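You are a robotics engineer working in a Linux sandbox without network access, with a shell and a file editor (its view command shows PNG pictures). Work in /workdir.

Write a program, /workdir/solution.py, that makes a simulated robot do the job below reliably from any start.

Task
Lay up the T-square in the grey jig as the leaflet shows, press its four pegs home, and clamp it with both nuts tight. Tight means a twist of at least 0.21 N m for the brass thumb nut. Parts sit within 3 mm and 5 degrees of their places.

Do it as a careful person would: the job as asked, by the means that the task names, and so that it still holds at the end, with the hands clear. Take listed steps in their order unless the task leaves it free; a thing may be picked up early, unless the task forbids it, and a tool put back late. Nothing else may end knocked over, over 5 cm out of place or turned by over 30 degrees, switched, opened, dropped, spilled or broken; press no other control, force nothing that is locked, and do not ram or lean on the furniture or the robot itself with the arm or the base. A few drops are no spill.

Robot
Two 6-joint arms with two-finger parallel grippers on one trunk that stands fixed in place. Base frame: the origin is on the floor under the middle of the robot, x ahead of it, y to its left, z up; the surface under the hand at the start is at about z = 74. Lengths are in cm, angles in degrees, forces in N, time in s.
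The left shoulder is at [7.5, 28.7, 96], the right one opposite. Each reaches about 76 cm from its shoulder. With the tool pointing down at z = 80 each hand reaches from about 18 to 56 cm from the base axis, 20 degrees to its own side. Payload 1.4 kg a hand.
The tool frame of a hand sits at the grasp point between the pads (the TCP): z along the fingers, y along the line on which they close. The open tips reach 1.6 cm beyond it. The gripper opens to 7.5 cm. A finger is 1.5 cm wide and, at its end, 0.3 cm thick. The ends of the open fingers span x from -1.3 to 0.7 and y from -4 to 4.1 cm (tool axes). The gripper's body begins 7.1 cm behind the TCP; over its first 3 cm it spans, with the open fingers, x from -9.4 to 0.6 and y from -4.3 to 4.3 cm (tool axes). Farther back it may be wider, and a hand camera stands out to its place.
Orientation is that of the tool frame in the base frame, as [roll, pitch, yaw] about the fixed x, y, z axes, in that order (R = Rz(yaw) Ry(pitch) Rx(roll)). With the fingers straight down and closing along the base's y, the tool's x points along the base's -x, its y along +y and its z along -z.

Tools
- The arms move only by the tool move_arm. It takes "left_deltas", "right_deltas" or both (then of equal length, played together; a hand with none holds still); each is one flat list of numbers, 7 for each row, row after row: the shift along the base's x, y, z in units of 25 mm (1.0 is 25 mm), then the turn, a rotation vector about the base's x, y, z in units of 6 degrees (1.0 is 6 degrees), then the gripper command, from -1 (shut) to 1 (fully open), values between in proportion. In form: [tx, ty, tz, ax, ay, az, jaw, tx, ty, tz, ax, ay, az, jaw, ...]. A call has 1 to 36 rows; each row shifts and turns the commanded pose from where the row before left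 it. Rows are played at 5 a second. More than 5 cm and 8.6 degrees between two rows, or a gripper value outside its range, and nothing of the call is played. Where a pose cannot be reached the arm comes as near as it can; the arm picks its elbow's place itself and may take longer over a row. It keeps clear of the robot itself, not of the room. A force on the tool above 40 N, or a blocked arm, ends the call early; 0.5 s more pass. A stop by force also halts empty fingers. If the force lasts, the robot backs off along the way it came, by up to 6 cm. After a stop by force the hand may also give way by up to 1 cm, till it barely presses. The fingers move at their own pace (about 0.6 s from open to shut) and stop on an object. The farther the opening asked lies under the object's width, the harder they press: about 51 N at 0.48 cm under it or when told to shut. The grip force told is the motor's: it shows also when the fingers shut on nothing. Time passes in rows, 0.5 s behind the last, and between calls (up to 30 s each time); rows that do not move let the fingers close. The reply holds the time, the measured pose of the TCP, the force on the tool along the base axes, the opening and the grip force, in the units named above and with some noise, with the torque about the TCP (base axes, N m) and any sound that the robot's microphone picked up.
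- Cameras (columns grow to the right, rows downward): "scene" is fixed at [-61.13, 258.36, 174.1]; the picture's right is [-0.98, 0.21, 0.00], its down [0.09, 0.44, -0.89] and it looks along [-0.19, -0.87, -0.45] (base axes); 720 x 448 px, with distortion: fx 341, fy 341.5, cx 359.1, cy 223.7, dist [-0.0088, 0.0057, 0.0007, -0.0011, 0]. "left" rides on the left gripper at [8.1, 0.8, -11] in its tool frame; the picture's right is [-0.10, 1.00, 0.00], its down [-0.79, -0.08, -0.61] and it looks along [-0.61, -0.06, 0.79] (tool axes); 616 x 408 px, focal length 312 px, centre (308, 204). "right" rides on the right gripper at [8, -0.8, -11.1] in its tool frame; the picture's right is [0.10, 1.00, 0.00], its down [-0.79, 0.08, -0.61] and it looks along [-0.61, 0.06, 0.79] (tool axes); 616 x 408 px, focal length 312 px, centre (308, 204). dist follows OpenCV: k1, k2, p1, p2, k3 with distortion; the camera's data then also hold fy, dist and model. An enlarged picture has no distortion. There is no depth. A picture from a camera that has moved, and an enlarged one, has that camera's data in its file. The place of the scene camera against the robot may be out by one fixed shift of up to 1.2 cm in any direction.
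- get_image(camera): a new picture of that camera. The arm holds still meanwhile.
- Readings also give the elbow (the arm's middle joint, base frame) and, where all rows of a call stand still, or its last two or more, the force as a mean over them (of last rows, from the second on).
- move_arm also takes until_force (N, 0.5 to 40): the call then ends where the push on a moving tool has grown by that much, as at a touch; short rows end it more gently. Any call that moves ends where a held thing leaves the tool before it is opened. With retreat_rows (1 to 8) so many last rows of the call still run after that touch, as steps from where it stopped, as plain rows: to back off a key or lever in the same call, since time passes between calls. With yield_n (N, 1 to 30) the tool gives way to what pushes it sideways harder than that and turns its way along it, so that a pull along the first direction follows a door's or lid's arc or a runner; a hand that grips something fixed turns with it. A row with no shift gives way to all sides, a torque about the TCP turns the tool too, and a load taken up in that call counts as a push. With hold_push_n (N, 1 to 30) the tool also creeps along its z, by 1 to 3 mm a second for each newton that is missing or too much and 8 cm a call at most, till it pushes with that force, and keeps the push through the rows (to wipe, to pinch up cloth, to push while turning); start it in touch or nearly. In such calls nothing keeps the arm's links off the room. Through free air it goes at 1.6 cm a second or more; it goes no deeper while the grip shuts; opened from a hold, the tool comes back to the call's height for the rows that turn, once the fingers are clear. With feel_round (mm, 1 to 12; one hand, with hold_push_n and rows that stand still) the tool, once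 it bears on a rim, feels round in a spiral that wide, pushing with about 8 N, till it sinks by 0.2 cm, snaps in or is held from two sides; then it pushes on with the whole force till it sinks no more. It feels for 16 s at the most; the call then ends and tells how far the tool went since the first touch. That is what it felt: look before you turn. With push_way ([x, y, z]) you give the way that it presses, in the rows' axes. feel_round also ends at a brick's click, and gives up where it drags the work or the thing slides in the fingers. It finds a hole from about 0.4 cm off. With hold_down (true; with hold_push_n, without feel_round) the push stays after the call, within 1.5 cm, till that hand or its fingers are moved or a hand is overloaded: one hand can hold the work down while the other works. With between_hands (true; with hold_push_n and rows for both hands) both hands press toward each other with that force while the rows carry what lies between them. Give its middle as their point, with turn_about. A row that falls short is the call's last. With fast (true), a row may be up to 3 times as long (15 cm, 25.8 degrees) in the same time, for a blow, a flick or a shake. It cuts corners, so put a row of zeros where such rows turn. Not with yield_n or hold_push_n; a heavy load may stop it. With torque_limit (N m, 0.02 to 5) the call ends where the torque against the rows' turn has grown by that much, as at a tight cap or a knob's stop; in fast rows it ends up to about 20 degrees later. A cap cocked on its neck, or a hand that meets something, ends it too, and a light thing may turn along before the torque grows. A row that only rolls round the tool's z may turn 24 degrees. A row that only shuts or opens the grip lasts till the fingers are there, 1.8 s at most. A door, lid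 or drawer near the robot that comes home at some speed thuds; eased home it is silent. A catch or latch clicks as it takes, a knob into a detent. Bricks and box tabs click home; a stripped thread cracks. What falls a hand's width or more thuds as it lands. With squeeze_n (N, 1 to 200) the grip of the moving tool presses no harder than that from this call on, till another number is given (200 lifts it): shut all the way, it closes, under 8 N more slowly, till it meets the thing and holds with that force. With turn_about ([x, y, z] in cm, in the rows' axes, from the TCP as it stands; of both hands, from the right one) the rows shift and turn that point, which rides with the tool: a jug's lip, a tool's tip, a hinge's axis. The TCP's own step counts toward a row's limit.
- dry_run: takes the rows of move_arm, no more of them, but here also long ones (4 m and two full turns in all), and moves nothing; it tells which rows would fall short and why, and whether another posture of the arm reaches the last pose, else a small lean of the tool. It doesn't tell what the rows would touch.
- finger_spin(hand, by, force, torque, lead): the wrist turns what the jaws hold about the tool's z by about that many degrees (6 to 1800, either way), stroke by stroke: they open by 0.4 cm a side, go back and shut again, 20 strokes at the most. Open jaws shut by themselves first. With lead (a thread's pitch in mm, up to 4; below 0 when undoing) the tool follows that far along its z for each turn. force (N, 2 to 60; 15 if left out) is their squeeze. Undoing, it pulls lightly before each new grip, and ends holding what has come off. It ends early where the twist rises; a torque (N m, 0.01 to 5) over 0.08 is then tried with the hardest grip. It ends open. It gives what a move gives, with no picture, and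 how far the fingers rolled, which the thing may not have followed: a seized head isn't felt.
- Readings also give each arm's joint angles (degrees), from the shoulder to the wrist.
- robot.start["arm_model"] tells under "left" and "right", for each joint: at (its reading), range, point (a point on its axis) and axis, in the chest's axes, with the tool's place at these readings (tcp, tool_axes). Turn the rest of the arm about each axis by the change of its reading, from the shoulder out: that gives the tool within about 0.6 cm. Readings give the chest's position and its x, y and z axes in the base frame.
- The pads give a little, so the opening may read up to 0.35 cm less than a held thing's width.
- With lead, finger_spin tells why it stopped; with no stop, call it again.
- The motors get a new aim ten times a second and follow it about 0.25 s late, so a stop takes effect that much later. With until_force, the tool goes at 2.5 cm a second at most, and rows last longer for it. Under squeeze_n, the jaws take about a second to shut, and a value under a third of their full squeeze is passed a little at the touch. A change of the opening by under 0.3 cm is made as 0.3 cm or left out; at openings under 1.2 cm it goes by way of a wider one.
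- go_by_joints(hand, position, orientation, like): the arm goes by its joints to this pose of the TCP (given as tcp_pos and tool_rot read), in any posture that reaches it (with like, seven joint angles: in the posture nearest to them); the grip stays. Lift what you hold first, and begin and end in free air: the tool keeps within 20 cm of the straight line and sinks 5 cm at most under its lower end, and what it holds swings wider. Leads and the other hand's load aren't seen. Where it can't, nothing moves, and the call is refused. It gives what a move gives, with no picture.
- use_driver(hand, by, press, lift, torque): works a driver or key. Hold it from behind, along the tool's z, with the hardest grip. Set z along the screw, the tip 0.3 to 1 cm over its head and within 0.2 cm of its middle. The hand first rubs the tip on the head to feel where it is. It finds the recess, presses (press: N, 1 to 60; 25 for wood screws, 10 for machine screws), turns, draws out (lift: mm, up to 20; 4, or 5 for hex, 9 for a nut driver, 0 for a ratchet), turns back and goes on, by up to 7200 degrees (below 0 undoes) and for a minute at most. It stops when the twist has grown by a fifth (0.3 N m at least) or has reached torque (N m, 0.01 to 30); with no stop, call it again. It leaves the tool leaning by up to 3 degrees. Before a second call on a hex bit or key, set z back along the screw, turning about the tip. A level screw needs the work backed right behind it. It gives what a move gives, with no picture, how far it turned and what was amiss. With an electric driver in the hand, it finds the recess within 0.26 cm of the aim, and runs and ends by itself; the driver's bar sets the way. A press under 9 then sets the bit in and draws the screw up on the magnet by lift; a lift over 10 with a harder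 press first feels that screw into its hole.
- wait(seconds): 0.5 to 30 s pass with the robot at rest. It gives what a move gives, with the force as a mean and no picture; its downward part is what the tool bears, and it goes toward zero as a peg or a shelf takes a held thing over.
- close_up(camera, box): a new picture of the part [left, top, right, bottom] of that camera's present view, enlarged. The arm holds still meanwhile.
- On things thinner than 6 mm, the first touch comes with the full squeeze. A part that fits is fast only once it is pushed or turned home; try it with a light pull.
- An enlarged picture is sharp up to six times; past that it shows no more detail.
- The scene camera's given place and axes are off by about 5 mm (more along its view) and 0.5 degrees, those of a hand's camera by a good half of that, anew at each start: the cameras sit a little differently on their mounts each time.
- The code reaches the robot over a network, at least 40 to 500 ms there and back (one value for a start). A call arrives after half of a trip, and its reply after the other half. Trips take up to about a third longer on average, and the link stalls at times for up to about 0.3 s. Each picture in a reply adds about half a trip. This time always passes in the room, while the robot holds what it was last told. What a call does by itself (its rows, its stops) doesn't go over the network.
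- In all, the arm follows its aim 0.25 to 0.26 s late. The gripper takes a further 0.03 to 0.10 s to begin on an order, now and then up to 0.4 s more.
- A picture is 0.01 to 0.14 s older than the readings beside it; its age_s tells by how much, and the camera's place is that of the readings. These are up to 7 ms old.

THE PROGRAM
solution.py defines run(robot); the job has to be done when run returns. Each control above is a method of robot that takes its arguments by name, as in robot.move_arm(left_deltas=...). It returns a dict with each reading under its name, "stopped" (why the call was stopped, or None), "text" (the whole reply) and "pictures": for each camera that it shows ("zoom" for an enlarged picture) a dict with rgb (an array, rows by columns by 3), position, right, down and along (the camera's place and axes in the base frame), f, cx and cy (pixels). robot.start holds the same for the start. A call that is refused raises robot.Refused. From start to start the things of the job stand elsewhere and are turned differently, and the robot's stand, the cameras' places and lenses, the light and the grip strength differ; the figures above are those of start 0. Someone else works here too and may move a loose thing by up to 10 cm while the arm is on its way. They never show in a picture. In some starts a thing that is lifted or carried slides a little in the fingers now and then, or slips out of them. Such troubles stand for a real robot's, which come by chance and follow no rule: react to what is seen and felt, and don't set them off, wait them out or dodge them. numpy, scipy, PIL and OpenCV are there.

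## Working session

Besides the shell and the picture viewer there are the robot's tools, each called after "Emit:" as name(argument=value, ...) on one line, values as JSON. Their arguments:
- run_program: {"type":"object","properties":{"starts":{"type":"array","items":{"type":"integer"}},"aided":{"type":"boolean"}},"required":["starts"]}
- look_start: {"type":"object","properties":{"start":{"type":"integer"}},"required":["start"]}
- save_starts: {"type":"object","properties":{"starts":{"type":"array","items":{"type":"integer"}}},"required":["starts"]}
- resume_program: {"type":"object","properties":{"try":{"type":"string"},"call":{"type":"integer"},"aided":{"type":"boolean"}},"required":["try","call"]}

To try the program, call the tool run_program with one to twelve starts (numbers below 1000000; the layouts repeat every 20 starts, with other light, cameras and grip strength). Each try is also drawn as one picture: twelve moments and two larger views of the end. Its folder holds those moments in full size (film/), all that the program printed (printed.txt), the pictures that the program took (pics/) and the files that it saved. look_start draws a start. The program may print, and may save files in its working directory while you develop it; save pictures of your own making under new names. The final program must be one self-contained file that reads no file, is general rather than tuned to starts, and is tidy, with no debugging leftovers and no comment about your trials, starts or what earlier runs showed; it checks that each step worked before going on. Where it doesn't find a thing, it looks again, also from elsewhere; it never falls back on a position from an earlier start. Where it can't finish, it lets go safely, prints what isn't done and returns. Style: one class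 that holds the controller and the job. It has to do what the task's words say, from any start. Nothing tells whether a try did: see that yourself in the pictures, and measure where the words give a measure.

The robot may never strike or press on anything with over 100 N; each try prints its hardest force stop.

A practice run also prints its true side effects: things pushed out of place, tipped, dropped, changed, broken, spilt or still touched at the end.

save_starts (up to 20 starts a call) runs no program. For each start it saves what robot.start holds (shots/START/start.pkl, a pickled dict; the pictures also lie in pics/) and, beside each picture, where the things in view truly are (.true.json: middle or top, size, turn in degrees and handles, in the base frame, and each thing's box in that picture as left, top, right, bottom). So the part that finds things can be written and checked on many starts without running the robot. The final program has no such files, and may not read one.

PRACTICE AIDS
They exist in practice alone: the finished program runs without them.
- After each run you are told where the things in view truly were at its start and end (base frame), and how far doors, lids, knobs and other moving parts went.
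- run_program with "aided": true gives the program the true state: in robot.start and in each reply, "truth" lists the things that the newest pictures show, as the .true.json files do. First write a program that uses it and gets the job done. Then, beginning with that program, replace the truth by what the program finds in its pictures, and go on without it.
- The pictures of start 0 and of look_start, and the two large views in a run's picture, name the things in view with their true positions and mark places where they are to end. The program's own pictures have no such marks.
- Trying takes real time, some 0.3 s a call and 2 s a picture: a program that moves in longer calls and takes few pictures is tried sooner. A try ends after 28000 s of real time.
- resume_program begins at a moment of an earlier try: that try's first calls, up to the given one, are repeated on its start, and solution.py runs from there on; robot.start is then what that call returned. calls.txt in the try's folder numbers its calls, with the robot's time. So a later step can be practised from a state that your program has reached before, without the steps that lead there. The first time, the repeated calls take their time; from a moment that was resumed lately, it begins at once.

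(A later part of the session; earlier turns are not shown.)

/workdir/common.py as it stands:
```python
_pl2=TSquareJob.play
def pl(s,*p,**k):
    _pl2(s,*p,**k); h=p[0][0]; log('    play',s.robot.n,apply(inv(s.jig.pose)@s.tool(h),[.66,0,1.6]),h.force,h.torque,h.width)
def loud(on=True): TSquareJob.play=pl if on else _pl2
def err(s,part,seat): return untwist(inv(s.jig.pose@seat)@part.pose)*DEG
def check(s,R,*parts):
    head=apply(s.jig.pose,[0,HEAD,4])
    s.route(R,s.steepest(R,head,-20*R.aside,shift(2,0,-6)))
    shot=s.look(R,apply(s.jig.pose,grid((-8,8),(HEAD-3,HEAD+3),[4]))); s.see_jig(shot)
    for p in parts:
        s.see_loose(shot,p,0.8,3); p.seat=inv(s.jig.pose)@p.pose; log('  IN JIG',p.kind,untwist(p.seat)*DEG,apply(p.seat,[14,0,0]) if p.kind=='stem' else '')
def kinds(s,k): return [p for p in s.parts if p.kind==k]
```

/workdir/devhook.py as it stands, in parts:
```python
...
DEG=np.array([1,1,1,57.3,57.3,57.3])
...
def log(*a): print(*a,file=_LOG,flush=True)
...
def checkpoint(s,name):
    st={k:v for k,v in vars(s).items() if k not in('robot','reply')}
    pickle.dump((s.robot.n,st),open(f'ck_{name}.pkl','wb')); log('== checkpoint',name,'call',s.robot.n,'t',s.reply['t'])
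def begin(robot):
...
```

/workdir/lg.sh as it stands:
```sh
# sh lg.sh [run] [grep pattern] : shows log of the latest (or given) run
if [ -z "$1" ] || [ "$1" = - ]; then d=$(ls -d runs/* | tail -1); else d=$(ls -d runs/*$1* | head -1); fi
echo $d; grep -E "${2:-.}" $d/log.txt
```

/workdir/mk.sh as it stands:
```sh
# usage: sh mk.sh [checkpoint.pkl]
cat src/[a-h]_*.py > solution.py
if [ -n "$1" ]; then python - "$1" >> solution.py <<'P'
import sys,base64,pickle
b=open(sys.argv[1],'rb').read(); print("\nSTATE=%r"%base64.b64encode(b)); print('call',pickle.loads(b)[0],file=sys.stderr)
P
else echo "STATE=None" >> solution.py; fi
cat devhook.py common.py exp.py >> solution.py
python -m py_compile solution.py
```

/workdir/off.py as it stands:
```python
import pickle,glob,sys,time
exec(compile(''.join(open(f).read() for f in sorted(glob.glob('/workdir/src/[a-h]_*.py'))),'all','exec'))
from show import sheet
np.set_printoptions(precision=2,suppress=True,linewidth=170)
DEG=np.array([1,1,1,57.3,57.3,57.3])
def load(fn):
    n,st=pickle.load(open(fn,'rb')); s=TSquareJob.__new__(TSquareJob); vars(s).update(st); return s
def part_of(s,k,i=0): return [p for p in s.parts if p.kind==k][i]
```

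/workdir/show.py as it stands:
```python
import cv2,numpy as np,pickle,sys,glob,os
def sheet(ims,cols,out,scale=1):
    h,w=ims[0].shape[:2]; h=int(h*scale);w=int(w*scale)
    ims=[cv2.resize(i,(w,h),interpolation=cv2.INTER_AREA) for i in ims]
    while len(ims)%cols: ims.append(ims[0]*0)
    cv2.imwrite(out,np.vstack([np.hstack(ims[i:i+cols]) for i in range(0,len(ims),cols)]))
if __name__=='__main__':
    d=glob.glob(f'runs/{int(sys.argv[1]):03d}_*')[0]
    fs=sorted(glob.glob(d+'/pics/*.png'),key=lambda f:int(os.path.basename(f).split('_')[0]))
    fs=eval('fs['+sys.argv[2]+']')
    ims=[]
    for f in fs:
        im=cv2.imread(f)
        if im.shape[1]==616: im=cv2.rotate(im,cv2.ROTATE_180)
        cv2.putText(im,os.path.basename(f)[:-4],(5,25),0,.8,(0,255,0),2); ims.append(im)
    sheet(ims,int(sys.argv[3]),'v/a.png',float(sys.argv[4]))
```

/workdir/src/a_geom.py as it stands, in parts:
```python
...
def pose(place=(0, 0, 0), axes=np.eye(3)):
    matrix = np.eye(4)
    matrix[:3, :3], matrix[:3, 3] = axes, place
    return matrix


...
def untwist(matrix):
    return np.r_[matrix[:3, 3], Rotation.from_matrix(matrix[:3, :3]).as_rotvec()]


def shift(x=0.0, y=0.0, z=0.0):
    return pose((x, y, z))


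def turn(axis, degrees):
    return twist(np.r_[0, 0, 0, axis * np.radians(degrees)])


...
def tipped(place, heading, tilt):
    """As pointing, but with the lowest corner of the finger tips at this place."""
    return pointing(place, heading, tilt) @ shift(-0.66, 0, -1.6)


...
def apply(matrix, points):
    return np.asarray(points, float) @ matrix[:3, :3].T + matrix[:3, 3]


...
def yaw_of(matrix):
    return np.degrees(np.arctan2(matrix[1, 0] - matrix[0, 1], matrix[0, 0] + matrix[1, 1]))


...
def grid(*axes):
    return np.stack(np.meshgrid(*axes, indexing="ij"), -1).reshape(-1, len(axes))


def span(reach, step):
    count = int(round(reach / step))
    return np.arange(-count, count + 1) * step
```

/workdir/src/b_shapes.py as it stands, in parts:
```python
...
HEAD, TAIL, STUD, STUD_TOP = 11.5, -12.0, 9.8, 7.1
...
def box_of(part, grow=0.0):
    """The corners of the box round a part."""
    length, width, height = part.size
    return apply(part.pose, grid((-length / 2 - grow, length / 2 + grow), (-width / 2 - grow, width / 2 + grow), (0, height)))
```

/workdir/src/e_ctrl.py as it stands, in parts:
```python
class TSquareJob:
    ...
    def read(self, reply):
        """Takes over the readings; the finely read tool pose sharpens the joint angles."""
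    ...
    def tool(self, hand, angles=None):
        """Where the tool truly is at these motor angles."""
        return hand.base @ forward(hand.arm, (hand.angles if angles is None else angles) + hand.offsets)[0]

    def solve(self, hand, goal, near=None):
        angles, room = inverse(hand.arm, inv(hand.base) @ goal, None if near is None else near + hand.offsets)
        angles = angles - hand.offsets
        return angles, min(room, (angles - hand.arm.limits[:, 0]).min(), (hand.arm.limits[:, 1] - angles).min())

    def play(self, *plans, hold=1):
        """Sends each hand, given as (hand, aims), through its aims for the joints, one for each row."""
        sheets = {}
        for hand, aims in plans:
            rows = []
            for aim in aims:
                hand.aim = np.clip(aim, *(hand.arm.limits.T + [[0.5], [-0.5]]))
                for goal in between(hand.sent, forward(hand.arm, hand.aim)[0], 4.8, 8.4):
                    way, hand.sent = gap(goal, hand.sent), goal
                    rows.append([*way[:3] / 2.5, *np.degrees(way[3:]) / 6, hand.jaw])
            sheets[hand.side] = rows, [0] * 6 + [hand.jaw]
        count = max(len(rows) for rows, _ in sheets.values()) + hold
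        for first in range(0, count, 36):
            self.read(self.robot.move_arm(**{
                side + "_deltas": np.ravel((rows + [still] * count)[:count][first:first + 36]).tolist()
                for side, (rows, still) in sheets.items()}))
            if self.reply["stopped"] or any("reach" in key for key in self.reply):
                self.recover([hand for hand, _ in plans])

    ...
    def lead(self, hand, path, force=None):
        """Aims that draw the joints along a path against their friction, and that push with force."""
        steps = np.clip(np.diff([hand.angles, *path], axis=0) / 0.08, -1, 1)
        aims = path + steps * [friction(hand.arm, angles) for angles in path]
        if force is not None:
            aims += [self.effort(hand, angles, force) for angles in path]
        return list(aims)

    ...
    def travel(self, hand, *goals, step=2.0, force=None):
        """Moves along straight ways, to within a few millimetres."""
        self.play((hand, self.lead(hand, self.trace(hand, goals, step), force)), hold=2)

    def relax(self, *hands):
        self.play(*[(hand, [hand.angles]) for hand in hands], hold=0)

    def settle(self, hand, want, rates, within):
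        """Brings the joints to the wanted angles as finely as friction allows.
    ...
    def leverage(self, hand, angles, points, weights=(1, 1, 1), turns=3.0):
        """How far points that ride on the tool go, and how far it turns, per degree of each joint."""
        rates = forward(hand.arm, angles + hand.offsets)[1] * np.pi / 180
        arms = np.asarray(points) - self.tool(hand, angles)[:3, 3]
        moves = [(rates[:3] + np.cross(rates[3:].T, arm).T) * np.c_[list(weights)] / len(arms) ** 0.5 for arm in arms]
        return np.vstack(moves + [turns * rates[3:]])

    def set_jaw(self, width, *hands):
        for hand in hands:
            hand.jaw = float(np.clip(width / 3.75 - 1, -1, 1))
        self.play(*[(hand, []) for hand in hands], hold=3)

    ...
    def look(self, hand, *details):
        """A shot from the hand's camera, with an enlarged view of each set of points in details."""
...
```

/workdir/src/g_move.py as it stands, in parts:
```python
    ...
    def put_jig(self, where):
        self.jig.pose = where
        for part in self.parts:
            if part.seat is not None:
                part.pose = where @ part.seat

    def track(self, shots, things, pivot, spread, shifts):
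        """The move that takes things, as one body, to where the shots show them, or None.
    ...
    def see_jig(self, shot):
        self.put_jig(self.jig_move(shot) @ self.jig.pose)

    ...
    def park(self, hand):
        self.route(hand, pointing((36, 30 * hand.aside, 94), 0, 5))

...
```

```bash
cd /workdir; sh lg.sh
```

```text
runs/036_start7
   see [663] r nut 0.78/2 [-0.05 -0.11  0.09 -0.16  0.03  7.85]
   see [666] r nut 0.87/2 [-0.05  0.   -0.04 -0.06  0.03  3.56]
   see [677] r nut 0.76/2 [-0.08 -0.    0.    0.   -0.24  0.01]
  pick calls 660-677 26s
grip 2.7 [-0.13 -0.   -0.09  0.   -1.18  0.01]
   see [680] r jig 0.72/6 [-0.14 -0.22  0.21  0.51  0.35 -0.44]
   see [682] l jig 0.73/6 [ 0.2   0.21  0.02 -0.58 -0.52  0.18]
   see [682, 680] l nut 0.81/2 [ 0.01  0.01 -0.04  0.1  -0.39  0.14]
   see [693] r jig 0.71/6 [-0.05  0.08  0.08 -0.03 -0.18  0.04]
   see [695] l jig 0.74/2 [ 0.26  0.09 -0.08 -0.54 -0.39  0.15]
   see [695, 693] l nut 0.80/2 [-0.01  0.    0.02  0.05 -0.27  0.17]
   see [703] r jig 0.71/6 [ 0.02 -0.   -0.01  0.1   0.07 -0.09]
   see [705] l jig 0.73/6 [ 0.21  0.09 -0.09 -0.62 -0.44  0.21]
   see [705, 703] l nut 0.80/2 [ 0.01 -0.   -0.01  0.08  0.07  0.15]
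  line_up calls 677-705 40s 0.9617514653119197
grip 2.7 [-0.12  0.02 -0.13  0.25 -1.76  0.46]
== checkpoint nut_up call 705 t 1115.1
    play 706 [-9.87 10.79  6.8 ] [-2.6 -2.5  0.6] [ 0.13 -0.45 -0.04] 2.7
   see [708] r jig 0.69/6 [-0.04 -0.07 -0.11  0.03  0.12 -0.08]
   see [710] l jig 0.72/6 [ 0.18  0.21  0.06 -0.75 -0.37  0.15]
   see [710, 708] l nut 0.83/2 [-0.01  0.01  0.02  0.15 -1.33  0.2 ]
   nut [-0.02 -0.05  0.7   0.13  0.16 84.76]
    play 711 [-9.86 10.85  6.86] [-3.  -0.9  2.3] [ 0.09 -0.4   0.  ] 2.7
   see [713] r jig 0.69/6 [-0.01  0.01 -0.02 -0.05  0.05  0.02]
   see [715] l jig 0.72/6 [ 0.22  0.22  0.1  -0.74 -0.45  0.14]
   see [715, 713] l nut 0.83/2 [-0.   -0.    0.    0.06 -0.21  0.21]
   nut [-0.02 -0.05  0.7   0.14 -0.04 84.57]
== checkpoint nut_on call 715 t 1125.4
    play 716 [-10.15  10.96   6.93] [0.1 0.9 5.1] [-0.03 -0.22  0.04] 2.7
   see [718] r jig 0.71/6 [ 0.02  0.    0.11 -0.05 -0.27  0.03]
   see [720] l jig 0.73/6 [ 0.23  0.19 -0.04 -0.7  -0.2   0.18]
   see [720, 718] l nut 0.83/2 [ 0.01  0.   -0.    0.06 -0.53  0.28]
   nut [-0.02 -0.03  0.7   0.18 -0.04 54.58]
    play 721 [-10.45  11.23   6.79] [-2.4 -2.8  3.2] [-0.03 -0.08  0.08] 2.7
   see [723] r jig 0.76/2 [-0.13 -0.01 -0.05 -0.47  0.13 -0.19]
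   see [725] l jig 0.73/6 [ 0.37  0.22  0.01 -0.07 -0.38  0.4 ]
   see [725, 723] l nut 0.00/0 None
```

```bash
cd /workdir; python vs.py 036 703:1,705:0,705:1,715:1,723:0,725:1 2 1.1
```

```text
(no output)
```

View /workdir/v/a.png

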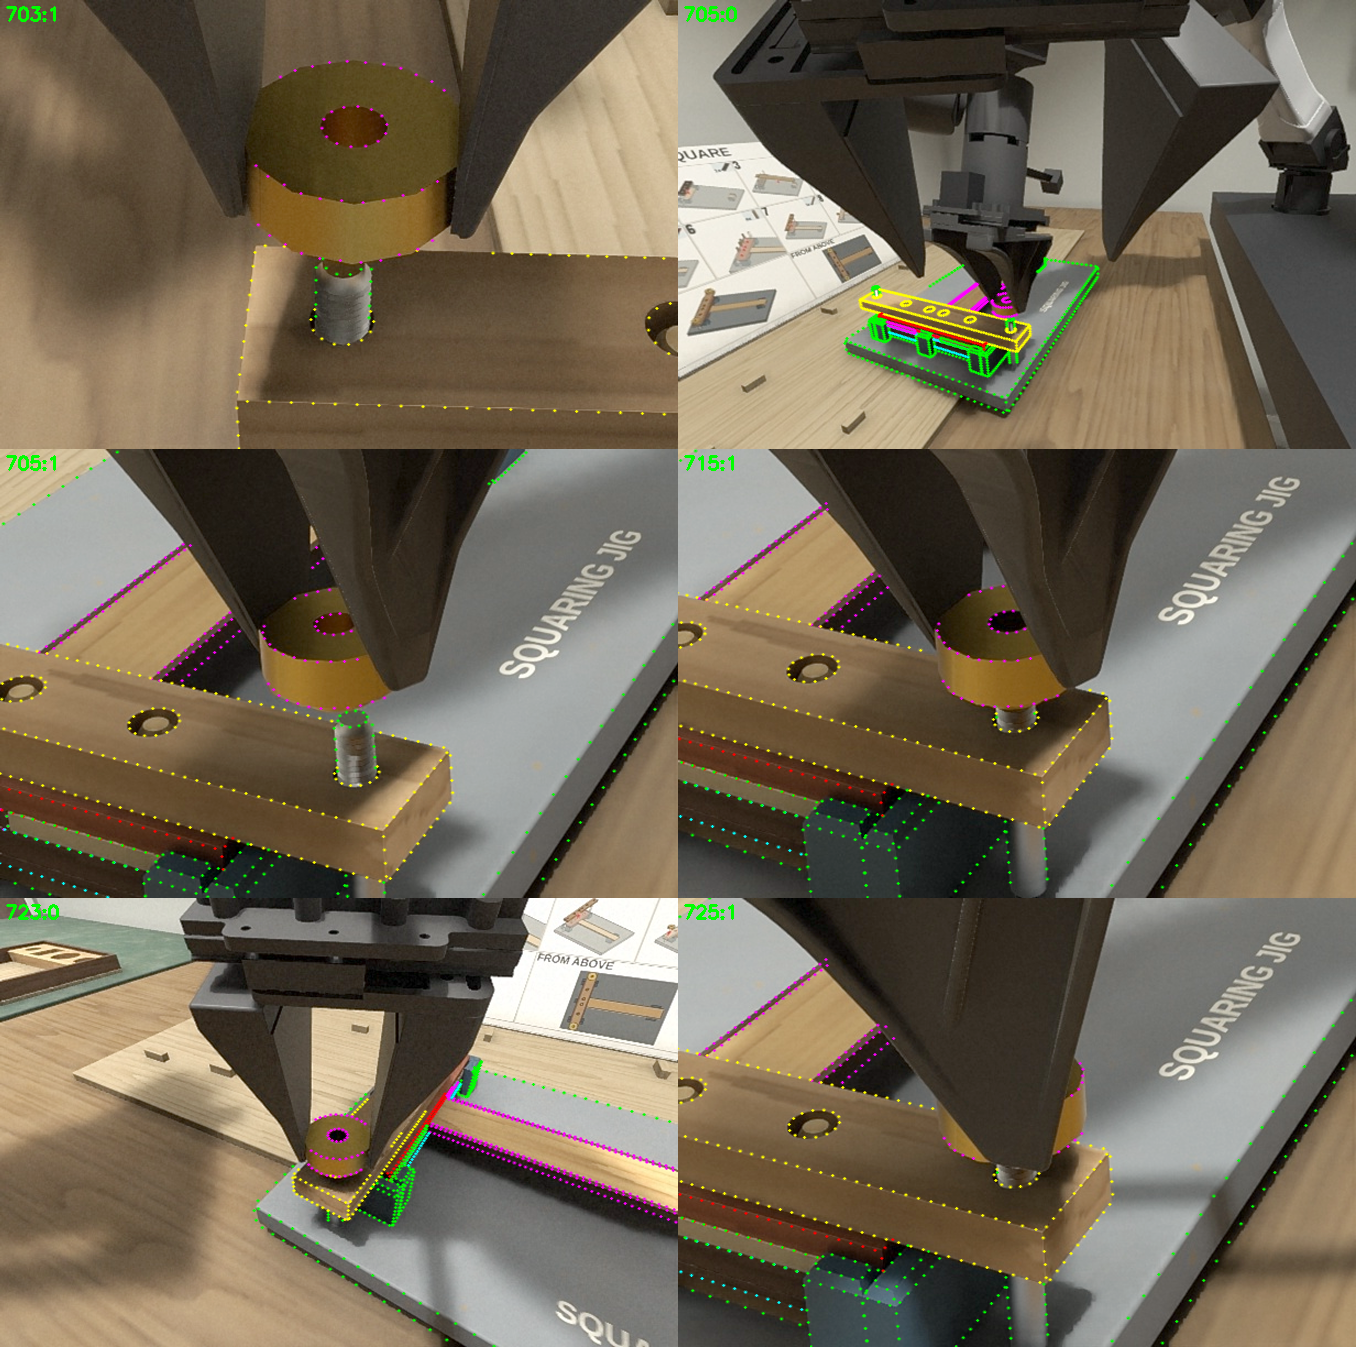

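```bash
cd /workdir
python - <<'P'
s=open('src/e_ctrl.py').read()
s=s.replace("def play(self, *plans, hold=1):","def play(self, *plans, hold=1, **options):")
s=s.replace("self.read(self.robot.move_arm(**{\n","self.read(self.robot.move_arm(**options, **{\n")
s=s.replace("    def set_jaw(self, width, *hands):","    def set_jaw(self, width, *hands, **options):")
s=s.replace("self.play(*[(hand, []) for hand in hands], hold=3)","self.play(*[(hand, []) for hand in hands], hold=3, **options)")
open('src/e_ctrl.py','w').write(s)
P
cat > exp.py <<'P'
def height(s,hand,p,seat):
    shot=s.look(hand,box_of(p,1.5)); s.see_jig(shot)
    m=s.track([shot],[p],p.pose,(.03,.03,.5,.2,.2,20),grid([0],[0],span(.5,.03)))
    if m is not None: p.seat=inv(s.jig.pose)@m@p.pose
    log('   nut',untwist(inv(seat)@p.seat)*DEG,'jig',s.jig.pose[:3,3],yaw_of(s.jig.pose)); p.seat=shift(*seat[:2,3],p.seat[2,3]); s.put_jig(s.jig.pose)
def run(robot):
    s=begin(robot); L,R=s.hands; hand=R; p=R.held
    seat=shift(-STUD,HEAD,5.85)
    s.relax(R); R.held=None; s.set_jaw(4.9,R); p.seat=shift(z=.7)@seat; s.put_jig(s.jig.pose)
    s.park(L)
    grip=tipped((-.3,0,.5),0,18)
    H=np.arange(110,-11,-6.)
    for k in range(30):
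        goals=[p.pose@turn(Z,h)@grip for h in H]
        now=yaw_of(inv(p.pose)@s.tool(hand)@inv(grip))
        hand.jaw=4.9/3.75-1
        s.travel(hand,*[g for g,h in zip(goals[::-1],H[::-1]) if h>now] or goals[:1])
        if k%3==0: height(s,hand,p,seat)
        want=s.solve(hand,p.pose@turn(Z,H[0])@grip,hand.angles)[0]
        s.settle(hand,want,s.leverage(hand,want,[p.pose[:3,3]],(.6,.6,1),2),0.12)
        s.set_jaw(0,hand,squeeze_n=6); w0=hand.width; f0=s.reply['right_finger_force']
        e0=apply(inv(p.pose)@s.tool(hand)@inv(grip),[0,0,0])
        s.travel(hand,*[p.pose@turn(Z,h)@grip for h in H[1:]])
        e1=apply(inv(p.pose)@s.tool(hand)@inv(grip),[0,0,0])
        log(k,s.robot.n,'t',s.reply['t'],'w',w0,hand.width,f0,s.reply['right_finger_force'],e0,e1,hand.force,hand.torque)
        tz=hand.torque[2]
        s.set_jaw(4.9,hand)
        if k in(8,12,14): checkpoint(s,f'stroke{k}')
        if tz>0.14: break
    height(s,hand,p,seat)
    checkpoint(s,f'nut_down')
P
sh mk.sh runs/036_start7/ck_nut_on.pkl
```

```text
call 715
```

Emit:
resume_program(try="036_start7", call=715)

```text
start 7: the program crashed; ended at 1573 s after 147 calls; force stops 0; side effects: ts jig was pushed out of place; ts caul is still touched; ts nut0 is still touched; picture: runs/037_start7/film.png
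truly, at the start (base frame, cm): dark head cheek middle [54.5, 24.0, 76.3], turned -90.0 degrees; long stem middle [70.9, -6.5, 76.0], turned -90.0 degrees; red head cheek middle [54.5, 32.0, 76.1], turned -90.0 degrees; clamping bar middle [57.5, 16.2, 76.4], turned -90.0 degrees; filler block middle [67.5, -29.0, 76.0], turned -90.0 degrees; filler block middle [67.5, -37.0, 76.0], turned -90.0 degrees; brass thumb nut middle [49.5, -29.0, 75.6], turned -90.0 degrees; brass thumb nut middle [49.5, -37.0, 75.6], turned -90.0 degrees; birch peg middle [58.0, -27.5, 76.3], turned -90.0 degrees; birch peg middle [58.0, -32.0, 76.3], turned -90.0 degrees; birch peg middle [58.0, -36.5, 76.3], turned -90.0 degrees; birch peg middle [58.0, -41.0, 76.3], turned -90.0 degrees; squaring jig middle [54.3, -6.5, 78.4], turned -90.0 degrees; square board middle [58.5, -5.0, 74.9], turned -90.0 degrees
truly, at the end (base frame, cm): dark head cheek middle [48.1, 4.9, 78.0], turned -94.0 degrees; long stem middle [47.2, -7.2, 78.7], turned -94.0 degrees; red head cheek middle [48.1, 4.9, 79.3], turned -94.0 degrees; clamping bar middle [48.1, 5.0, 80.2], turned -94.0 degrees; filler block middle [52.9, 4.5, 78.7], turned -94.0 degrees; filler block middle [43.4, 5.2, 78.7], turned -94.0 degrees; brass thumb nut middle [38.3, 5.7, 81.7], turned 154.0 degrees; birch peg middle [52.9, 4.5, 79.2], turned -60.0 degrees; birch peg middle [49.2, 4.8, 79.2], turned -85.0 degrees; birch peg middle [47.1, 5.0, 79.2], turned -84.0 degrees; birch peg middle [43.4, 5.2, 79.2], turned -9.0 degrees; squaring jig middle [47.2, -6.5, 78.4], turned -94.0 degrees; square board middle [58.5, -5.0, 74.9], turned -90.0 degrees
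Traceback (most recent call last):
  File "solution.py", line 1267, in run
    s.travel(hand,*[p.pose@turn(Z,h)@grip for h in H[1:]])
    ~~~~~~~~^^^^^^^^^^^^^^^^^^^^^^^^^^^^^^^^^^^^^^^^^^^^^^
  File "solution.py", line 731, in travel
    self.play((hand, self.lead(hand, self.trace(hand, goals, step), force)), hold=2)
    ~~~~~~~~~^^^^^^^^^^^^^^^^^^^^^^^^^^^^^^^^^^^^^^^^^^^^^^^^^^^^^^^^^^^^^^^^^^^^^^^
  File "solution.py", line 693, in play
    self.recover([hand for hand, _ in plans])
    ~~~~~~~~~~~~^^^^^^^^^^^^^^^^^^^^^^^^^^^^^
  File "solution.py", line 704, in recover
    raise RuntimeError(f"a move ended early: {reason}")
RuntimeError: a move ended early: stopped in row 6 (right hand): the held thing left the tool; the commanded pose is now the measured one
```

```bash
cd /workdir; sh lg.sh | grep -v see
```

```text
runs/037_start7
   nut [  0.    -0.02   0.71   0.05   0.04 -13.35] jig [47.71 -8.14 75.05] -7.257089294888541
0 732 t 1165.5 w 2.96 2.96 7.1 7.5 [-0.09 -0.05 -0.14] [-0.36  0.1  -0.24] [-2.5 -2.3  0.6] [0.04 0.07 0.05]
1 739 t 1191.7 w 2.9 2.78 6.6 3.6 [-0.04  0.06 -0.06] [-0.11  0.08 -0.2 ] [-1.7 -3.3  0.3] [0.01 0.04 0.03]
2 746 t 1218.0 w 2.93 2.93 7.7 7.9 [-0.03  0.   -0.07] [-0.2   0.09 -0.18] [-2.4 -1.8  0.7] [0.04 0.06 0.05]
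   nut [ 0.01  0.    0.69 -0.04  0.01 -2.85] jig [47.84 -8.09 74.92] -6.490010813409958
3 755 t 1246.1 w 2.96 2.87 5.6 4.3 [-0.02  0.09 -0.06] [-0.06  0.14 -0.17] [-1.2 -0.5  0.6] [-0.02  0.05  0.04]
4 765 t 1277.4 w 2.9 2.87 6.0 6.2 [-0.04 -0.03 -0.13] [-0.38  0.19 -0.22] [-2.8 -1.8 -0.4] [0.02 0.03 0.05]
5 774 t 1307.1 w 2.96 2.96 9.0 8.4 [-0.06 -0.01 -0.1 ] [-0.38  0.19 -0.18] [-2.2 -2.1  0. ] [-0.07  0.04  0.08]
   nut [ 0.02  0.01  0.56 -0.08  0.03  6.13] jig [47.85 -8.1  74.92] -6.5233843011957315
6 784 t 1336.2 w 2.84 2.78 4.8 5.9 [-0.05 -0.06  0.02] [-0.41  0.2  -0.18] [-2.4 -1.8  0. ] [-0.1   0.05  0.03]
7 792 t 1363.7 w 2.96 2.96 5.9 5.7 [-0.02  0.02 -0.09] [-0.3   0.19 -0.19] [-2.3 -2.3 -0.3] [ 0.   -0.04  0.06]
8 800 t 1391.5 w 2.93 2.78 8.9 5.0 [-0.04 -0.   -0.  ] [-0.29  0.18 -0.18] [-3.2 -2.7  0.9] [0.   0.   0.06]
== checkpoint stroke8 call 801 t 1393.0
   nut [ 0.01 -0.01  0.55 -0.04  0.02 -3.04] jig [47.95 -8.   74.8 ] -6.128238344311071
9 810 t 1420.7 w 2.93 2.93 8.5 8.8 [-0.07 -0.03 -0.18] [-0.37  0.17 -0.28] [-1.9 -1.2  0.3] [-0.09  0.07  0.04]
10 819 t 1450.2 w 2.96 2.78 5.3 4.9 [-0.09  0.09  0.06] [-0.27  0.15 -0.26] [-2.6 -2.8  1. ] [-0.07  0.03  0.09]
11 827 t 1477.8 w 2.96 2.96 6.6 6.4 [-0.04 -0.05 -0.16] [-0.37  0.15 -0.28] [-3.2 -2.3  0.2] [-0.02  0.04  0.06]
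   nut [ 0.02 -0.    0.28  0.    0.05 14.23] jig [47.81 -8.18 75.03] -6.867701195366811
12 841 t 1514.2 w 2.93 2.75 8.9 4.5 [-0.05 -0.06 -0.12] [-0.35  0.19 -0.3 ] [-2.  -2.4 -0.3] [-0.03  0.03  0.09]
== checkpoint stroke12 call 842 t 1515.7
13 851 t 1545.6 w 2.96 2.96 6.5 6.4 [-0.05 -0.04 -0.12] [-0.42  0.17 -0.24] [-2.7 -2.   0.7] [-0.04 -0.01  0.05]
   [stop] 861 stopped in row 6 (right hand): the held thing left the tool; the commanded pose is now the measured one
```

```bash
cd /workdir; cat > exp.py <<'P'
def height(s,hand,p,seat):
    shot=s.look(hand,box_of(p,1.5)); s.see_jig(shot)
    m=s.track([shot],[p],p.pose,(.03,.03,.5,.2,.2,20),grid([0],[0],span(.5,.03)))
    if m is not None: p.seat=inv(s.jig.pose)@m@p.pose
    log('   nut',untwist(inv(seat)@p.seat)*DEG,'jig',s.jig.pose[:3,3],yaw_of(s.jig.pose)); p.seat=shift(*seat[:2,3],p.seat[2,3]); s.put_jig(s.jig.pose)
def arc(s,hand,p,grip,H):
    path=[hand.angles]
    for h in H: path.append(s.solve(hand,p.pose@turn(Z,h)@grip,path[-1])[0])
    return np.array(path[1:])
def run(robot):
    s=begin(robot); L,R=s.hands; hand=R; p=[p for p in kinds(s,'nut') if p.seat is not None][0]
    seat=shift(-STUD,HEAD,5.85)
    grip=tipped((-.5,0,.75),0,18)
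    H=np.arange(96,-1,-8.)
    def regrip(look,sq):
        s.play((hand,s.lead(hand,arc(s,hand,p,grip,H[::-1]))),hold=1)
        if look: height(s,hand,p,seat)
        want=s.solve(hand,p.pose@turn(Z,H[0])@grip,hand.angles)[0]
        s.settle(hand,want,s.leverage(hand,want,[p.pose[:3,3]],(.6,.6,1),2),0.14)
        s.set_jaw(0,hand,squeeze_n=sq)
    for k in range(14):
        regrip(k%3==0,10); w0=hand.width; f0=s.reply['right_finger_force']
        e0=apply(inv(p.pose)@s.tool(hand)@inv(grip),[0,0,0]); tq=[]
        for part in np.array_split(H[1:],3):
            s.play((hand,s.lead(hand,arc(s,hand,p,grip,part))),hold=1); tq.append(hand.torque[2])
        e1=apply(inv(p.pose)@s.tool(hand)@inv(grip),[0,0,0])
        log(k,s.robot.n,'t',s.reply['t'],'w',w0,hand.width,f0,s.reply['right_finger_force'],e0,e1,hand.force,hand.torque,np.array(tq))
        s.relax(hand); s.set_jaw(4.9,hand)
        checkpoint(s,f'stroke{k}')
        if max(tq)>0.16: break
    regrip(1,200)
    checkpoint(s,f'nut_down')
    for h in H[0]-np.arange(1.5,60,1.5):
        s.play((hand,s.lead(hand,arc(s,hand,p,grip,[h]))),hold=2)
        log(h,yaw_of(inv(p.pose)@s.tool(hand)@inv(grip)).round(1),hand.width,hand.force,hand.torque)
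        if hand.torque[2]>.5: break
    s.relax(hand); s.set_jaw(4.9,hand); height(s,hand,p,seat)
    checkpoint(s,f'nut_tight')
P
sh mk.sh runs/037_start7/ck_stroke12.pkl
```

```text
call 842
```

Emit:
resume_program(try="037_start7", call=842)

```text
start 7: the program ran to its end; ended at 1859 s after 191 calls; force stops 0; side effects: ts jig was pushed out of place; picture: runs/038_start7/film.png
truly, at the start (base frame, cm): dark head cheek middle [54.5, 24.0, 76.3], turned -90.0 degrees; long stem middle [70.9, -6.5, 76.0], turned -90.0 degrees; red head cheek middle [54.5, 32.0, 76.1], turned -90.0 degrees; clamping bar middle [57.5, 16.2, 76.4], turned -90.0 degrees; filler block middle [67.5, -29.0, 76.0], turned -90.0 degrees; filler block middle [67.5, -37.0, 76.0], turned -90.0 degrees; brass thumb nut middle [49.5, -29.0, 75.6], turned -90.0 degrees; brass thumb nut middle [49.5, -37.0, 75.6], turned -90.0 degrees; birch peg middle [58.0, -27.5, 76.3], turned -90.0 degrees; birch peg middle [58.0, -32.0, 76.3], turned -90.0 degrees; birch peg middle [58.0, -36.5, 76.3], turned -90.0 degrees; birch peg middle [58.0, -41.0, 76.3], turned -90.0 degrees; squaring jig middle [54.3, -6.5, 78.4], turned -90.0 degrees; square board middle [58.5, -5.0, 74.9], turned -90.0 degrees
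truly, at the end (base frame, cm): dark head cheek middle [48.2, 4.9, 78.0], turned -94.0 degrees; long stem middle [47.3, -7.2, 78.7], turned -94.0 degrees; red head cheek middle [48.2, 4.8, 79.3], turned -94.0 degrees; clamping bar middle [48.0, 4.6, 81.5], turned -96.0 degrees; filler block middle [53.0, 4.5, 78.7], turned -94.0 degrees; filler block middle [43.4, 5.2, 78.7], turned -94.0 degrees; brass thumb nut middle [38.4, 5.6, 81.3], turned 55.0 degrees; brass thumb nut middle [49.5, -37.0, 75.6], turned -90.0 degrees; squaring jig middle [47.3, -6.6, 78.4], turned -94.0 degrees; square board middle [58.5, -5.0, 74.9], turned -90.0 degrees
```

```bash
cd /workdir; sh lg.sh | grep -v -e see -e "checkpoint stroke"
```

```text
runs/038_start7
   nut [ 0.01 -0.    0.27 -0.06  0.03 -2.25] jig [47.69 -8.23 75.01] -7.200478394896453
0 852 t 1535.2 w 2.93 2.9 8.9 6.6 [-0.06  0.13 -0.14] [-0.15  0.2  -0.18] [-2.  -3.   0.3] [-0.01  0.03  0.06] [0.08 0.05 0.06]
1 863 t 1557.9 w 2.93 2.75 7.4 8.1 [ 0.    0.09 -0.03] [-0.38  0.18 -0.19] [-2.5 -2.1  1.8] [-0.12  0.    0.04] [0.06 0.04 0.04]
2 872 t 1576.5 w 2.81 2.73 12.8 10.5 [ 0.04  0.17 -0.02] [-0.21  0.21 -0.1 ] [-2.3 -2.9  1. ] [-0.11  0.03  0.04] [0.07 0.08 0.04]
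   nut [ 0.01  0.01  0.24 -0.1   0.05  6.78] jig [47.78 -8.16 74.89] -6.911188668579082
3 884 t 1598.0 w 2.81 2.75 12.6 9.4 [-0.09 -0.08 -0.24] [-0.53  0.15 -0.32] [-2.7 -2.7  0.2] [-0.03  0.02  0.05] [0.09 0.08 0.05]
4 895 t 1620.4 w 2.81 2.75 13.3 10.6 [0.01 0.14 0.01] [-0.26  0.18 -0.07] [-2.5 -1.5  0.6] [-0.1   0.04  0.08] [0.05 0.05 0.08]
5 903 t 1636.8 w 2.81 2.75 12.1 9.4 [-0.    0.06 -0.08] [-0.19  0.19 -0.14] [-2.  -2.3  1.1] [-0.1   0.03  0.06] [0.05 0.05 0.06]
   nut [ 0.   -0.01  0.04  0.02  0.02  8.16] jig [47.71 -8.15 74.96] -7.326132389329558
6 914 t 1657.3 w 2.75 2.75 7.0 7.6 [-0.06 -0.06 -0.19] [-0.29  0.1  -0.25] [-2.3 -1.6  0.1] [-0.11  0.03  0.05] [0.06 0.04 0.05]
7 923 t 1675.7 w 2.81 2.75 13.6 10.6 [ 0.02  0.13 -0.04] [-0.12  0.14 -0.11] [-1.6 -2.3  1.1] [-0.02  0.02  0.06] [0.07 0.07 0.06]
8 934 t 1698.2 w 2.81 2.75 13.6 11.4 [-0.01  0.07 -0.  ] [-0.24  0.1  -0.08] [-1.3 -2.5  1.5] [-0.11  0.02  0.08] [0.06 0.07 0.08]
   nut [ 0.01  0.    0.02 -0.07  0.05  7.56] jig [47.7  -8.22 74.93] -7.30213449719724
9 944 t 1715.8 w 2.81 2.75 12.8 9.5 [0.03 0.01 0.  ] [-0.25  0.16 -0.08] [-2.4 -1.5  0.4] [-0.06  0.06  0.07] [0.03 0.04 0.07]
10 953 t 1734.1 w 2.81 2.75 12.2 9.4 [ 0.03  0.06 -0.09] [-0.09  0.16 -0.15] [-1.1 -3.2  0.9] [-0.08  0.06  0.11] [0.11 0.14 0.11]
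11 962 t 1752.6 w 2.78 2.73 13.5 10.6 [-0.06 -0.06 -0.04] [-0.3   0.11 -0.09] [-3.7 -2.3  0.4] [ 0.01 -0.04  0.07] [0.1  0.08 0.07]
   nut [ 0.    0.    0.01 -0.07  0.03  6.64] jig [47.84 -8.19 74.88] -6.914117507331105
12 973 t 1772.3 w 2.84 2.75 10.5 6.5 [-0.04 -0.06 -0.1 ] [-0.45  0.12 -0.2 ] [-2.9 -1.7  0.5] [-0.06  0.09  0.09] [0.04 0.06 0.09]
13 982 t 1790.6 w 2.84 2.75 8.6 9.5 [-0.   -0.11 -0.04] [-0.43  0.1  -0.13] [-2.2 -2.4  0.4] [-0.07  0.03  0.07] [0.1  0.14 0.07]
   nut [ 0.   -0.03  0.02 -0.01  0.04  8.49] jig [47.77 -7.99 74.63] -7.085256837757942
== checkpoint nut_down call 990 t 1803.8
94.5 95.3 2.7 [-2.3 -2.3  1.2] [ 0.12 -0.04  0.07]
93.0 94.0 2.7 [-0.7 -1.2 -1. ] [ 0.18 -0.09  0.11]
91.5 92.4 2.7 [ 1.1  0.9 -3. ] [ 0.14 -0.16  0.07]
90.0 90.3 2.7 [3.5 2.2 0.5] [-0.09  0.33  0.05]
88.5 89.3 2.7 [-1.6 -2.9  0. ] [ 0.15 -0.06  0.1 ]
87.0 88.0 2.7 [-2.4 -1.3  0.3] [ 0.15 -0.23  0.06]
85.5 86.7 2.7 [-0.3 -0.8 -3. ] [ 0.14 -0.23  0.09]
84.0 84.8 2.7 [-1.2  0.6 -1.1] [ 0.17 -0.2   0.1 ]
82.5 83.2 2.7 [1.7 2.  0.3] [-0.03  0.    0.06]
81.0 81.8 2.7 [-0.1 -0.7 -0.4] [ 0.13 -0.18  0.06]
79.5 80.1 2.7 [1.8 2.8 0.5] [-0.19 -0.04  0.07]
78.0 79.0 2.7 [-1.7 -0.9 -1.1] [ 0.08 -0.15  0.07]
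76.5 77.1 2.7 [ 0.9  2.1 -1.7] [ 0.13 -0.26  0.05]
75.0 75.7 2.7 [3.2 2.2 0. ] [-0.06  0.15  0.09]
73.5 74.3 2.7 [-2.4 -2.2  0.1] [ 0.12 -0.23  0.03]
72.0 72.8 2.7 [ 0.3  1.4 -2.2] [ 0.13 -0.18  0.1 ]
70.5 71.2 2.7 [-0.6  0.2 -1.7] [ 0.   -0.28  0.06]
69.0 69.9 2.7 [ 0.5  0.4 -2.3] [ 0.1  -0.22  0.1 ]
67.5 67.9 2.7 [1.8 2.9 1.4] [-0.17  0.12  0.07]
66.0 66.9 2.7 [-1.5 -1.   0. ] [ 0.11 -0.15  0.04]
64.5 65.4 2.7 [-4.3 -2.6  0. ] [ 0.05 -0.38  0.09]
63.0 64.0 2.7 [-1.3 -1.1  0.7] [ 0.09 -0.25  0.07]
61.5 62.3 2.7 [-2.3 -0.8  0. ] [ 0.03 -0.31  0.09]
60.0 60.9 2.7 [-1.4  0.1 -2.1] [ 0.02 -0.24  0.05]
58.5 59.5 2.7 [-0.9 -0.4  0.7] [-0.03 -0.26  0.07]
57.0 58.2 2.7 [-1.7 -0.1 -2.5] [ 0.   -0.32  0.07]
55.5 56.6 2.7 [-2.3 -1.  -2.1] [-0.02 -0.25  0.11]
54.0 55.0 2.7 [-1.9  1.3 -2.8] [-0.12 -0.34  0.07]
52.5 53.4 2.7 [-1.4 -0.8 -1.8] [-0.04 -0.21  0.08]
51.0 51.9 2.7 [-1.4 -0.3 -2.7] [-0.15 -0.33  0.09]
49.5 50.4 2.7 [ 1.   1.3 -1.3] [-0.13 -0.11  0.07]
48.0 48.9 2.7 [-2.7 -0.8 -3. ] [-0.22 -0.33  0.09]
46.5 47.4 2.7 [ 0.5  1.  -1.7] [-0.14 -0.02  0.03]
45.0 45.8 2.7 [-2.7 -0.7  0. ] [-0.2  -0.2   0.12]
43.5 44.3 2.7 [-0.6  0.1  0.2] [-0.18 -0.05  0.11]
42.0 42.7 2.7 [-1.7 -0.5  0.6] [-0.21 -0.15  0.07]
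40.5 41.6 2.7 [-0.2 -2.5  0.5] [-0.11  0.02  0.09]
39.0 39.8 2.7 [-2.4 -0.7  0.5] [-0.23 -0.23  0.12]
37.5 38.6 2.7 [-2.1 -1.6  0.8] [-0.15 -0.01  0.1 ]
   nut [-0.06  0.   -0.11  0.08 -0.2  14.82] jig [48.03 -8.12 74.95] -7.464019061856146
== checkpoint nut_tight call 1033 t 1858.1
```

```bash
cd /workdir; ls runs/038_start7/pics | grep png | tr '\n' ' '; python show.py 38 4:14 4 0.62
```

```text
1025_right.png 1026_zoom.png 1054_right.png 1055_zoom.png 1074_right.png 1075_zoom.png 1121_right.png 1122_zoom.png 929_right.png 930_zoom.png 962_right.png 963_zoom.png 994_right.png 995_zoom.png 
```

View /workdir/v/a.png

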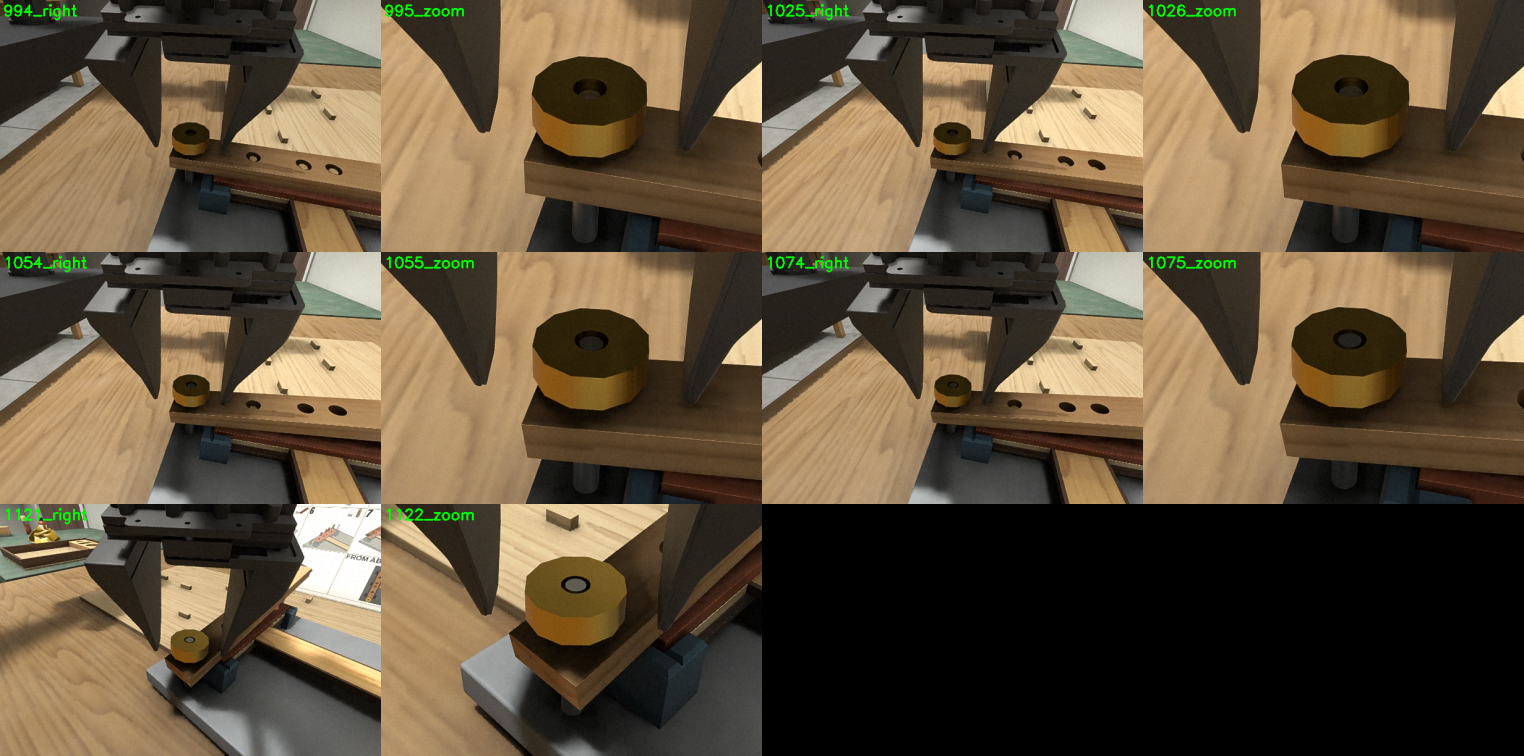

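```bash
cd /workdir
for r in 019 022 023 025; do echo "#### $r"; awk '/^def run\(robot\)/{p=1} p' runs/${r}_start7/solution.py; done; sh lg.sh 022 | head -30
```

```text
#### 019
def run(robot):
    s=begin(robot); L,R=s.hands
    st=s.parts[0]; R.jaw=-1
    hook=lambda pull:s.steepest(R,apply(st.pose,[-6.5,-3.5+pull,-0.25]),25-3*pull)
    s.route(R,shift(z=3)@hook(0)); shot=s.look(R)
    print(s.track(shot,[st],st.pose,(.3,.3,.1,.3,.3,1),grid(span(1,.1),span(1,.1),[0])))
    s.travel(R,hook(0),step=0.8); print(R.force,gap(hook(0),s.tool(R))*DEG); s.look(R)
    s.travel(R,hook(1),hook(2.5),step=0.4); s.look(R)
    s.travel(R,hook(5.3),step=0.4); print(R.force,gap(hook(5.3),s.tool(R))*DEG); s.look(R)
    s.travel(R,shift(0.5,0,0.5)@s.tool(R),shift(0,0,4)@s.tool(R),step=1)
    s.seek(R,st)
    checkpoint(s,'hooked')
    tail=apply(st.pose,[-12,0,.5]); now=yaw_of(st.pose)
    sw=now-68
    goal=apply(st.pose@shift(8.4,0,0)@turn(Z,-sw)@shift(-8.4,0,0),[-12,0,.5]); goal[2]=tail[2]; print(tail,goal)
    first=s.steepest(R,tail,10+sw/2); s.route(R,shift(z=2.5)@first); s.see_loose(s.look(R),st,1.2,1)
    first=s.steepest(R,apply(st.pose,[-12,0,.5]),10+sw/2)
    s.drag(R,first,s.steepest(R,goal,10-sw/2),2.5); s.look(R)
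    s.seek(R,st)
    checkpoint(s,'raked')
#### 022
def run(robot):
    s=begin(robot); L,R=s.hands
    st=s.parts[0]; R.jaw=-1
    st.pose=flat(71.4,-9.15,75.8,88)@shift(8.4,0,0)@turn(Z,-15)@turn(Y,-2.3)@shift(-8.4,0,0)
    s.seek(R,st)
    tail=apply(st.pose,[-12,0,.5]); now=yaw_of(st.pose)
    sw=now-66
    goal=np.array([62.8,-20.3,tail[2]]); print(tail,goal,sw)
    first=s.steepest(R,tail,10+sw/2); s.route(R,shift(z=2)@first)
    TSquareJob.play=pl
    last=s.steepest(R,goal,10-sw/2)
    s.press(R,first,-7*Z)
    s.travel(R,last,step=0.4,force=np.array([-1.5,0,-7]))
    s.relax(R); s.travel(R,shift(z=3)@s.tool(R),step=1)
    TSquareJob.play=_pl2
    st.pose=shift(*(goal-tail))@st.pose@shift(-12,0,0)@turn(Z,-sw)@shift(12,0,0)
    s.seek(R,st); print(apply(st.pose,[-12,0,.5]))
    checkpoint(s,'raked')
    print([(t,round(float(s.ease(R,st,st.pose,tipped((-13,0,0.05),0,t),5.4)),2)) for t in range(20,45,3)])
    s.pick(R,st,tipped((-13,0,0.05),0,33))
    checkpoint(s,'stem_held')
    seat=flat(0,HEAD+1.9-14,3.55,90)
    way=s.line_up(R,shift(0,-2,FENCE-0.1-3.55)@seat,np.array([(-8,0,0),(12,0,0)]),0.06)
    checkpoint(s,'stem_up')
    s.lower(R,way,FENCE-0.1-3.55,2)
    shot=s.look(R); s.see_held(shot); s.see_jig(shot); print('seat err',untwist(inv(s.jig.pose@seat)@st.pose)*DEG)
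    checkpoint(s,'stem_down')
#### 023
def run(robot):
    s=begin(robot); L,R=s.hands
    st=s.parts[0]
    seat=flat(0,HEAD+1.9-14,3.55,90)
    way=s.line_up(R,shift(0,-2,FENCE-0.1-3.55)@seat,np.array([(-11,0,0),(-2,0,0)]),0.07)
    checkpoint(s,'stem_up')
    TSquareJob.play=pl
    s.lower(R,way,FENCE-0.1-3.55,2)
    shot=s.look(R); s.see_held(shot); s.see_jig(shot); print('seat err',err(s,st,seat))
    s.release(R)
    shot=s.look(R); s.see_jig(shot); s.see_loose(shot,st,0.5); print('seat err',err(s,st,seat)); st.seat=inv(s.jig.pose)@st.pose
    checkpoint(s,'stem_down')
    short=-err(s,st,seat)[0]
    s.shove(R,s.jig.pose@tipped((0,HEAD+1.9-28-short-2.0,2.7),90,33),s.jig.pose[:3,1]*(short+1.0+0.7))
    TSquareJob.play=_pl2
    st.seat=seat; s.put_jig(s.jig.pose)
    head=apply(s.jig.pose,[0,HEAD,4])
    s.route(R,s.steepest(R,head,20,shift(2,0,-6)))
    shot=s.look(R,apply(s.jig.pose,grid((-8,8),(HEAD-3,HEAD+3),[4]))); s.see_jig(shot); s.see_loose(shot,st,0.8); print('seat err',err(s,st,seat),apply(inv(s.jig.pose)@st.pose,[14,0,0])); st.seat=inv(s.jig.pose)@st.pose
    checkpoint(s,'stem_in')
#### 025
def run(robot):
    s=begin(robot); L,R=s.hands
    st=s.parts[0]; fl=[p for p in s.parts if p.kind=='filler']
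    for a,f in zip((1,-1),fl[::-1]):
        TSquareJob.play=pl
        edge=apply(st.seat,[8,-1.9*a,0])[0]
        if a<0 or edge>1.75:
            s.shove(R,s.jig.pose@tipped((edge+a*1.2-(a<0)*0.8,7,2.8),0,30),-a*s.jig.pose[:3,0]*(1.2+abs(edge-a*1.9)+0.5))
            TSquareJob.play=_pl2
            st.seat=flat(0,HEAD+1.9-14,3.55,90); s.put_jig(s.jig.pose); check(s,R,st)
        TSquareJob.play=_pl2
        seat=flat(a*4.75,HEAD,3.55)
        merit,hand,grip,t1,t2=s.choose_grip(f,seat); print(merit,hand.side,grip[:3,3],180-lean_of(grip))
        f.pose=f.pose@t1; seat=seat@t2
        s.pick(hand,f,grip)
        checkpoint(s,f'filler_held{a}')
        way=s.line_up(hand,shift(z=FENCE-0.1-3.55)@seat,np.array([(-2.85,0,0),(2.85,0,0)]),0.05)
        checkpoint(s,f'filler_up{a}')
        TSquareJob.play=pl
        s.lower(hand,way,FENCE-0.1-3.55,3)
        shot=s.look(hand); s.see_held(shot); s.see_jig(shot); print('seat err',err(s,f,seat))
        s.release(hand)
        TSquareJob.play=_pl2
        f.seat=seat; s.put_jig(s.jig.pose)
        check(s,R,f,st)
        checkpoint(s,f'filler_in{a}')
runs/022_start7grep: runs/022_start7/log.txt: No such file or directory
```

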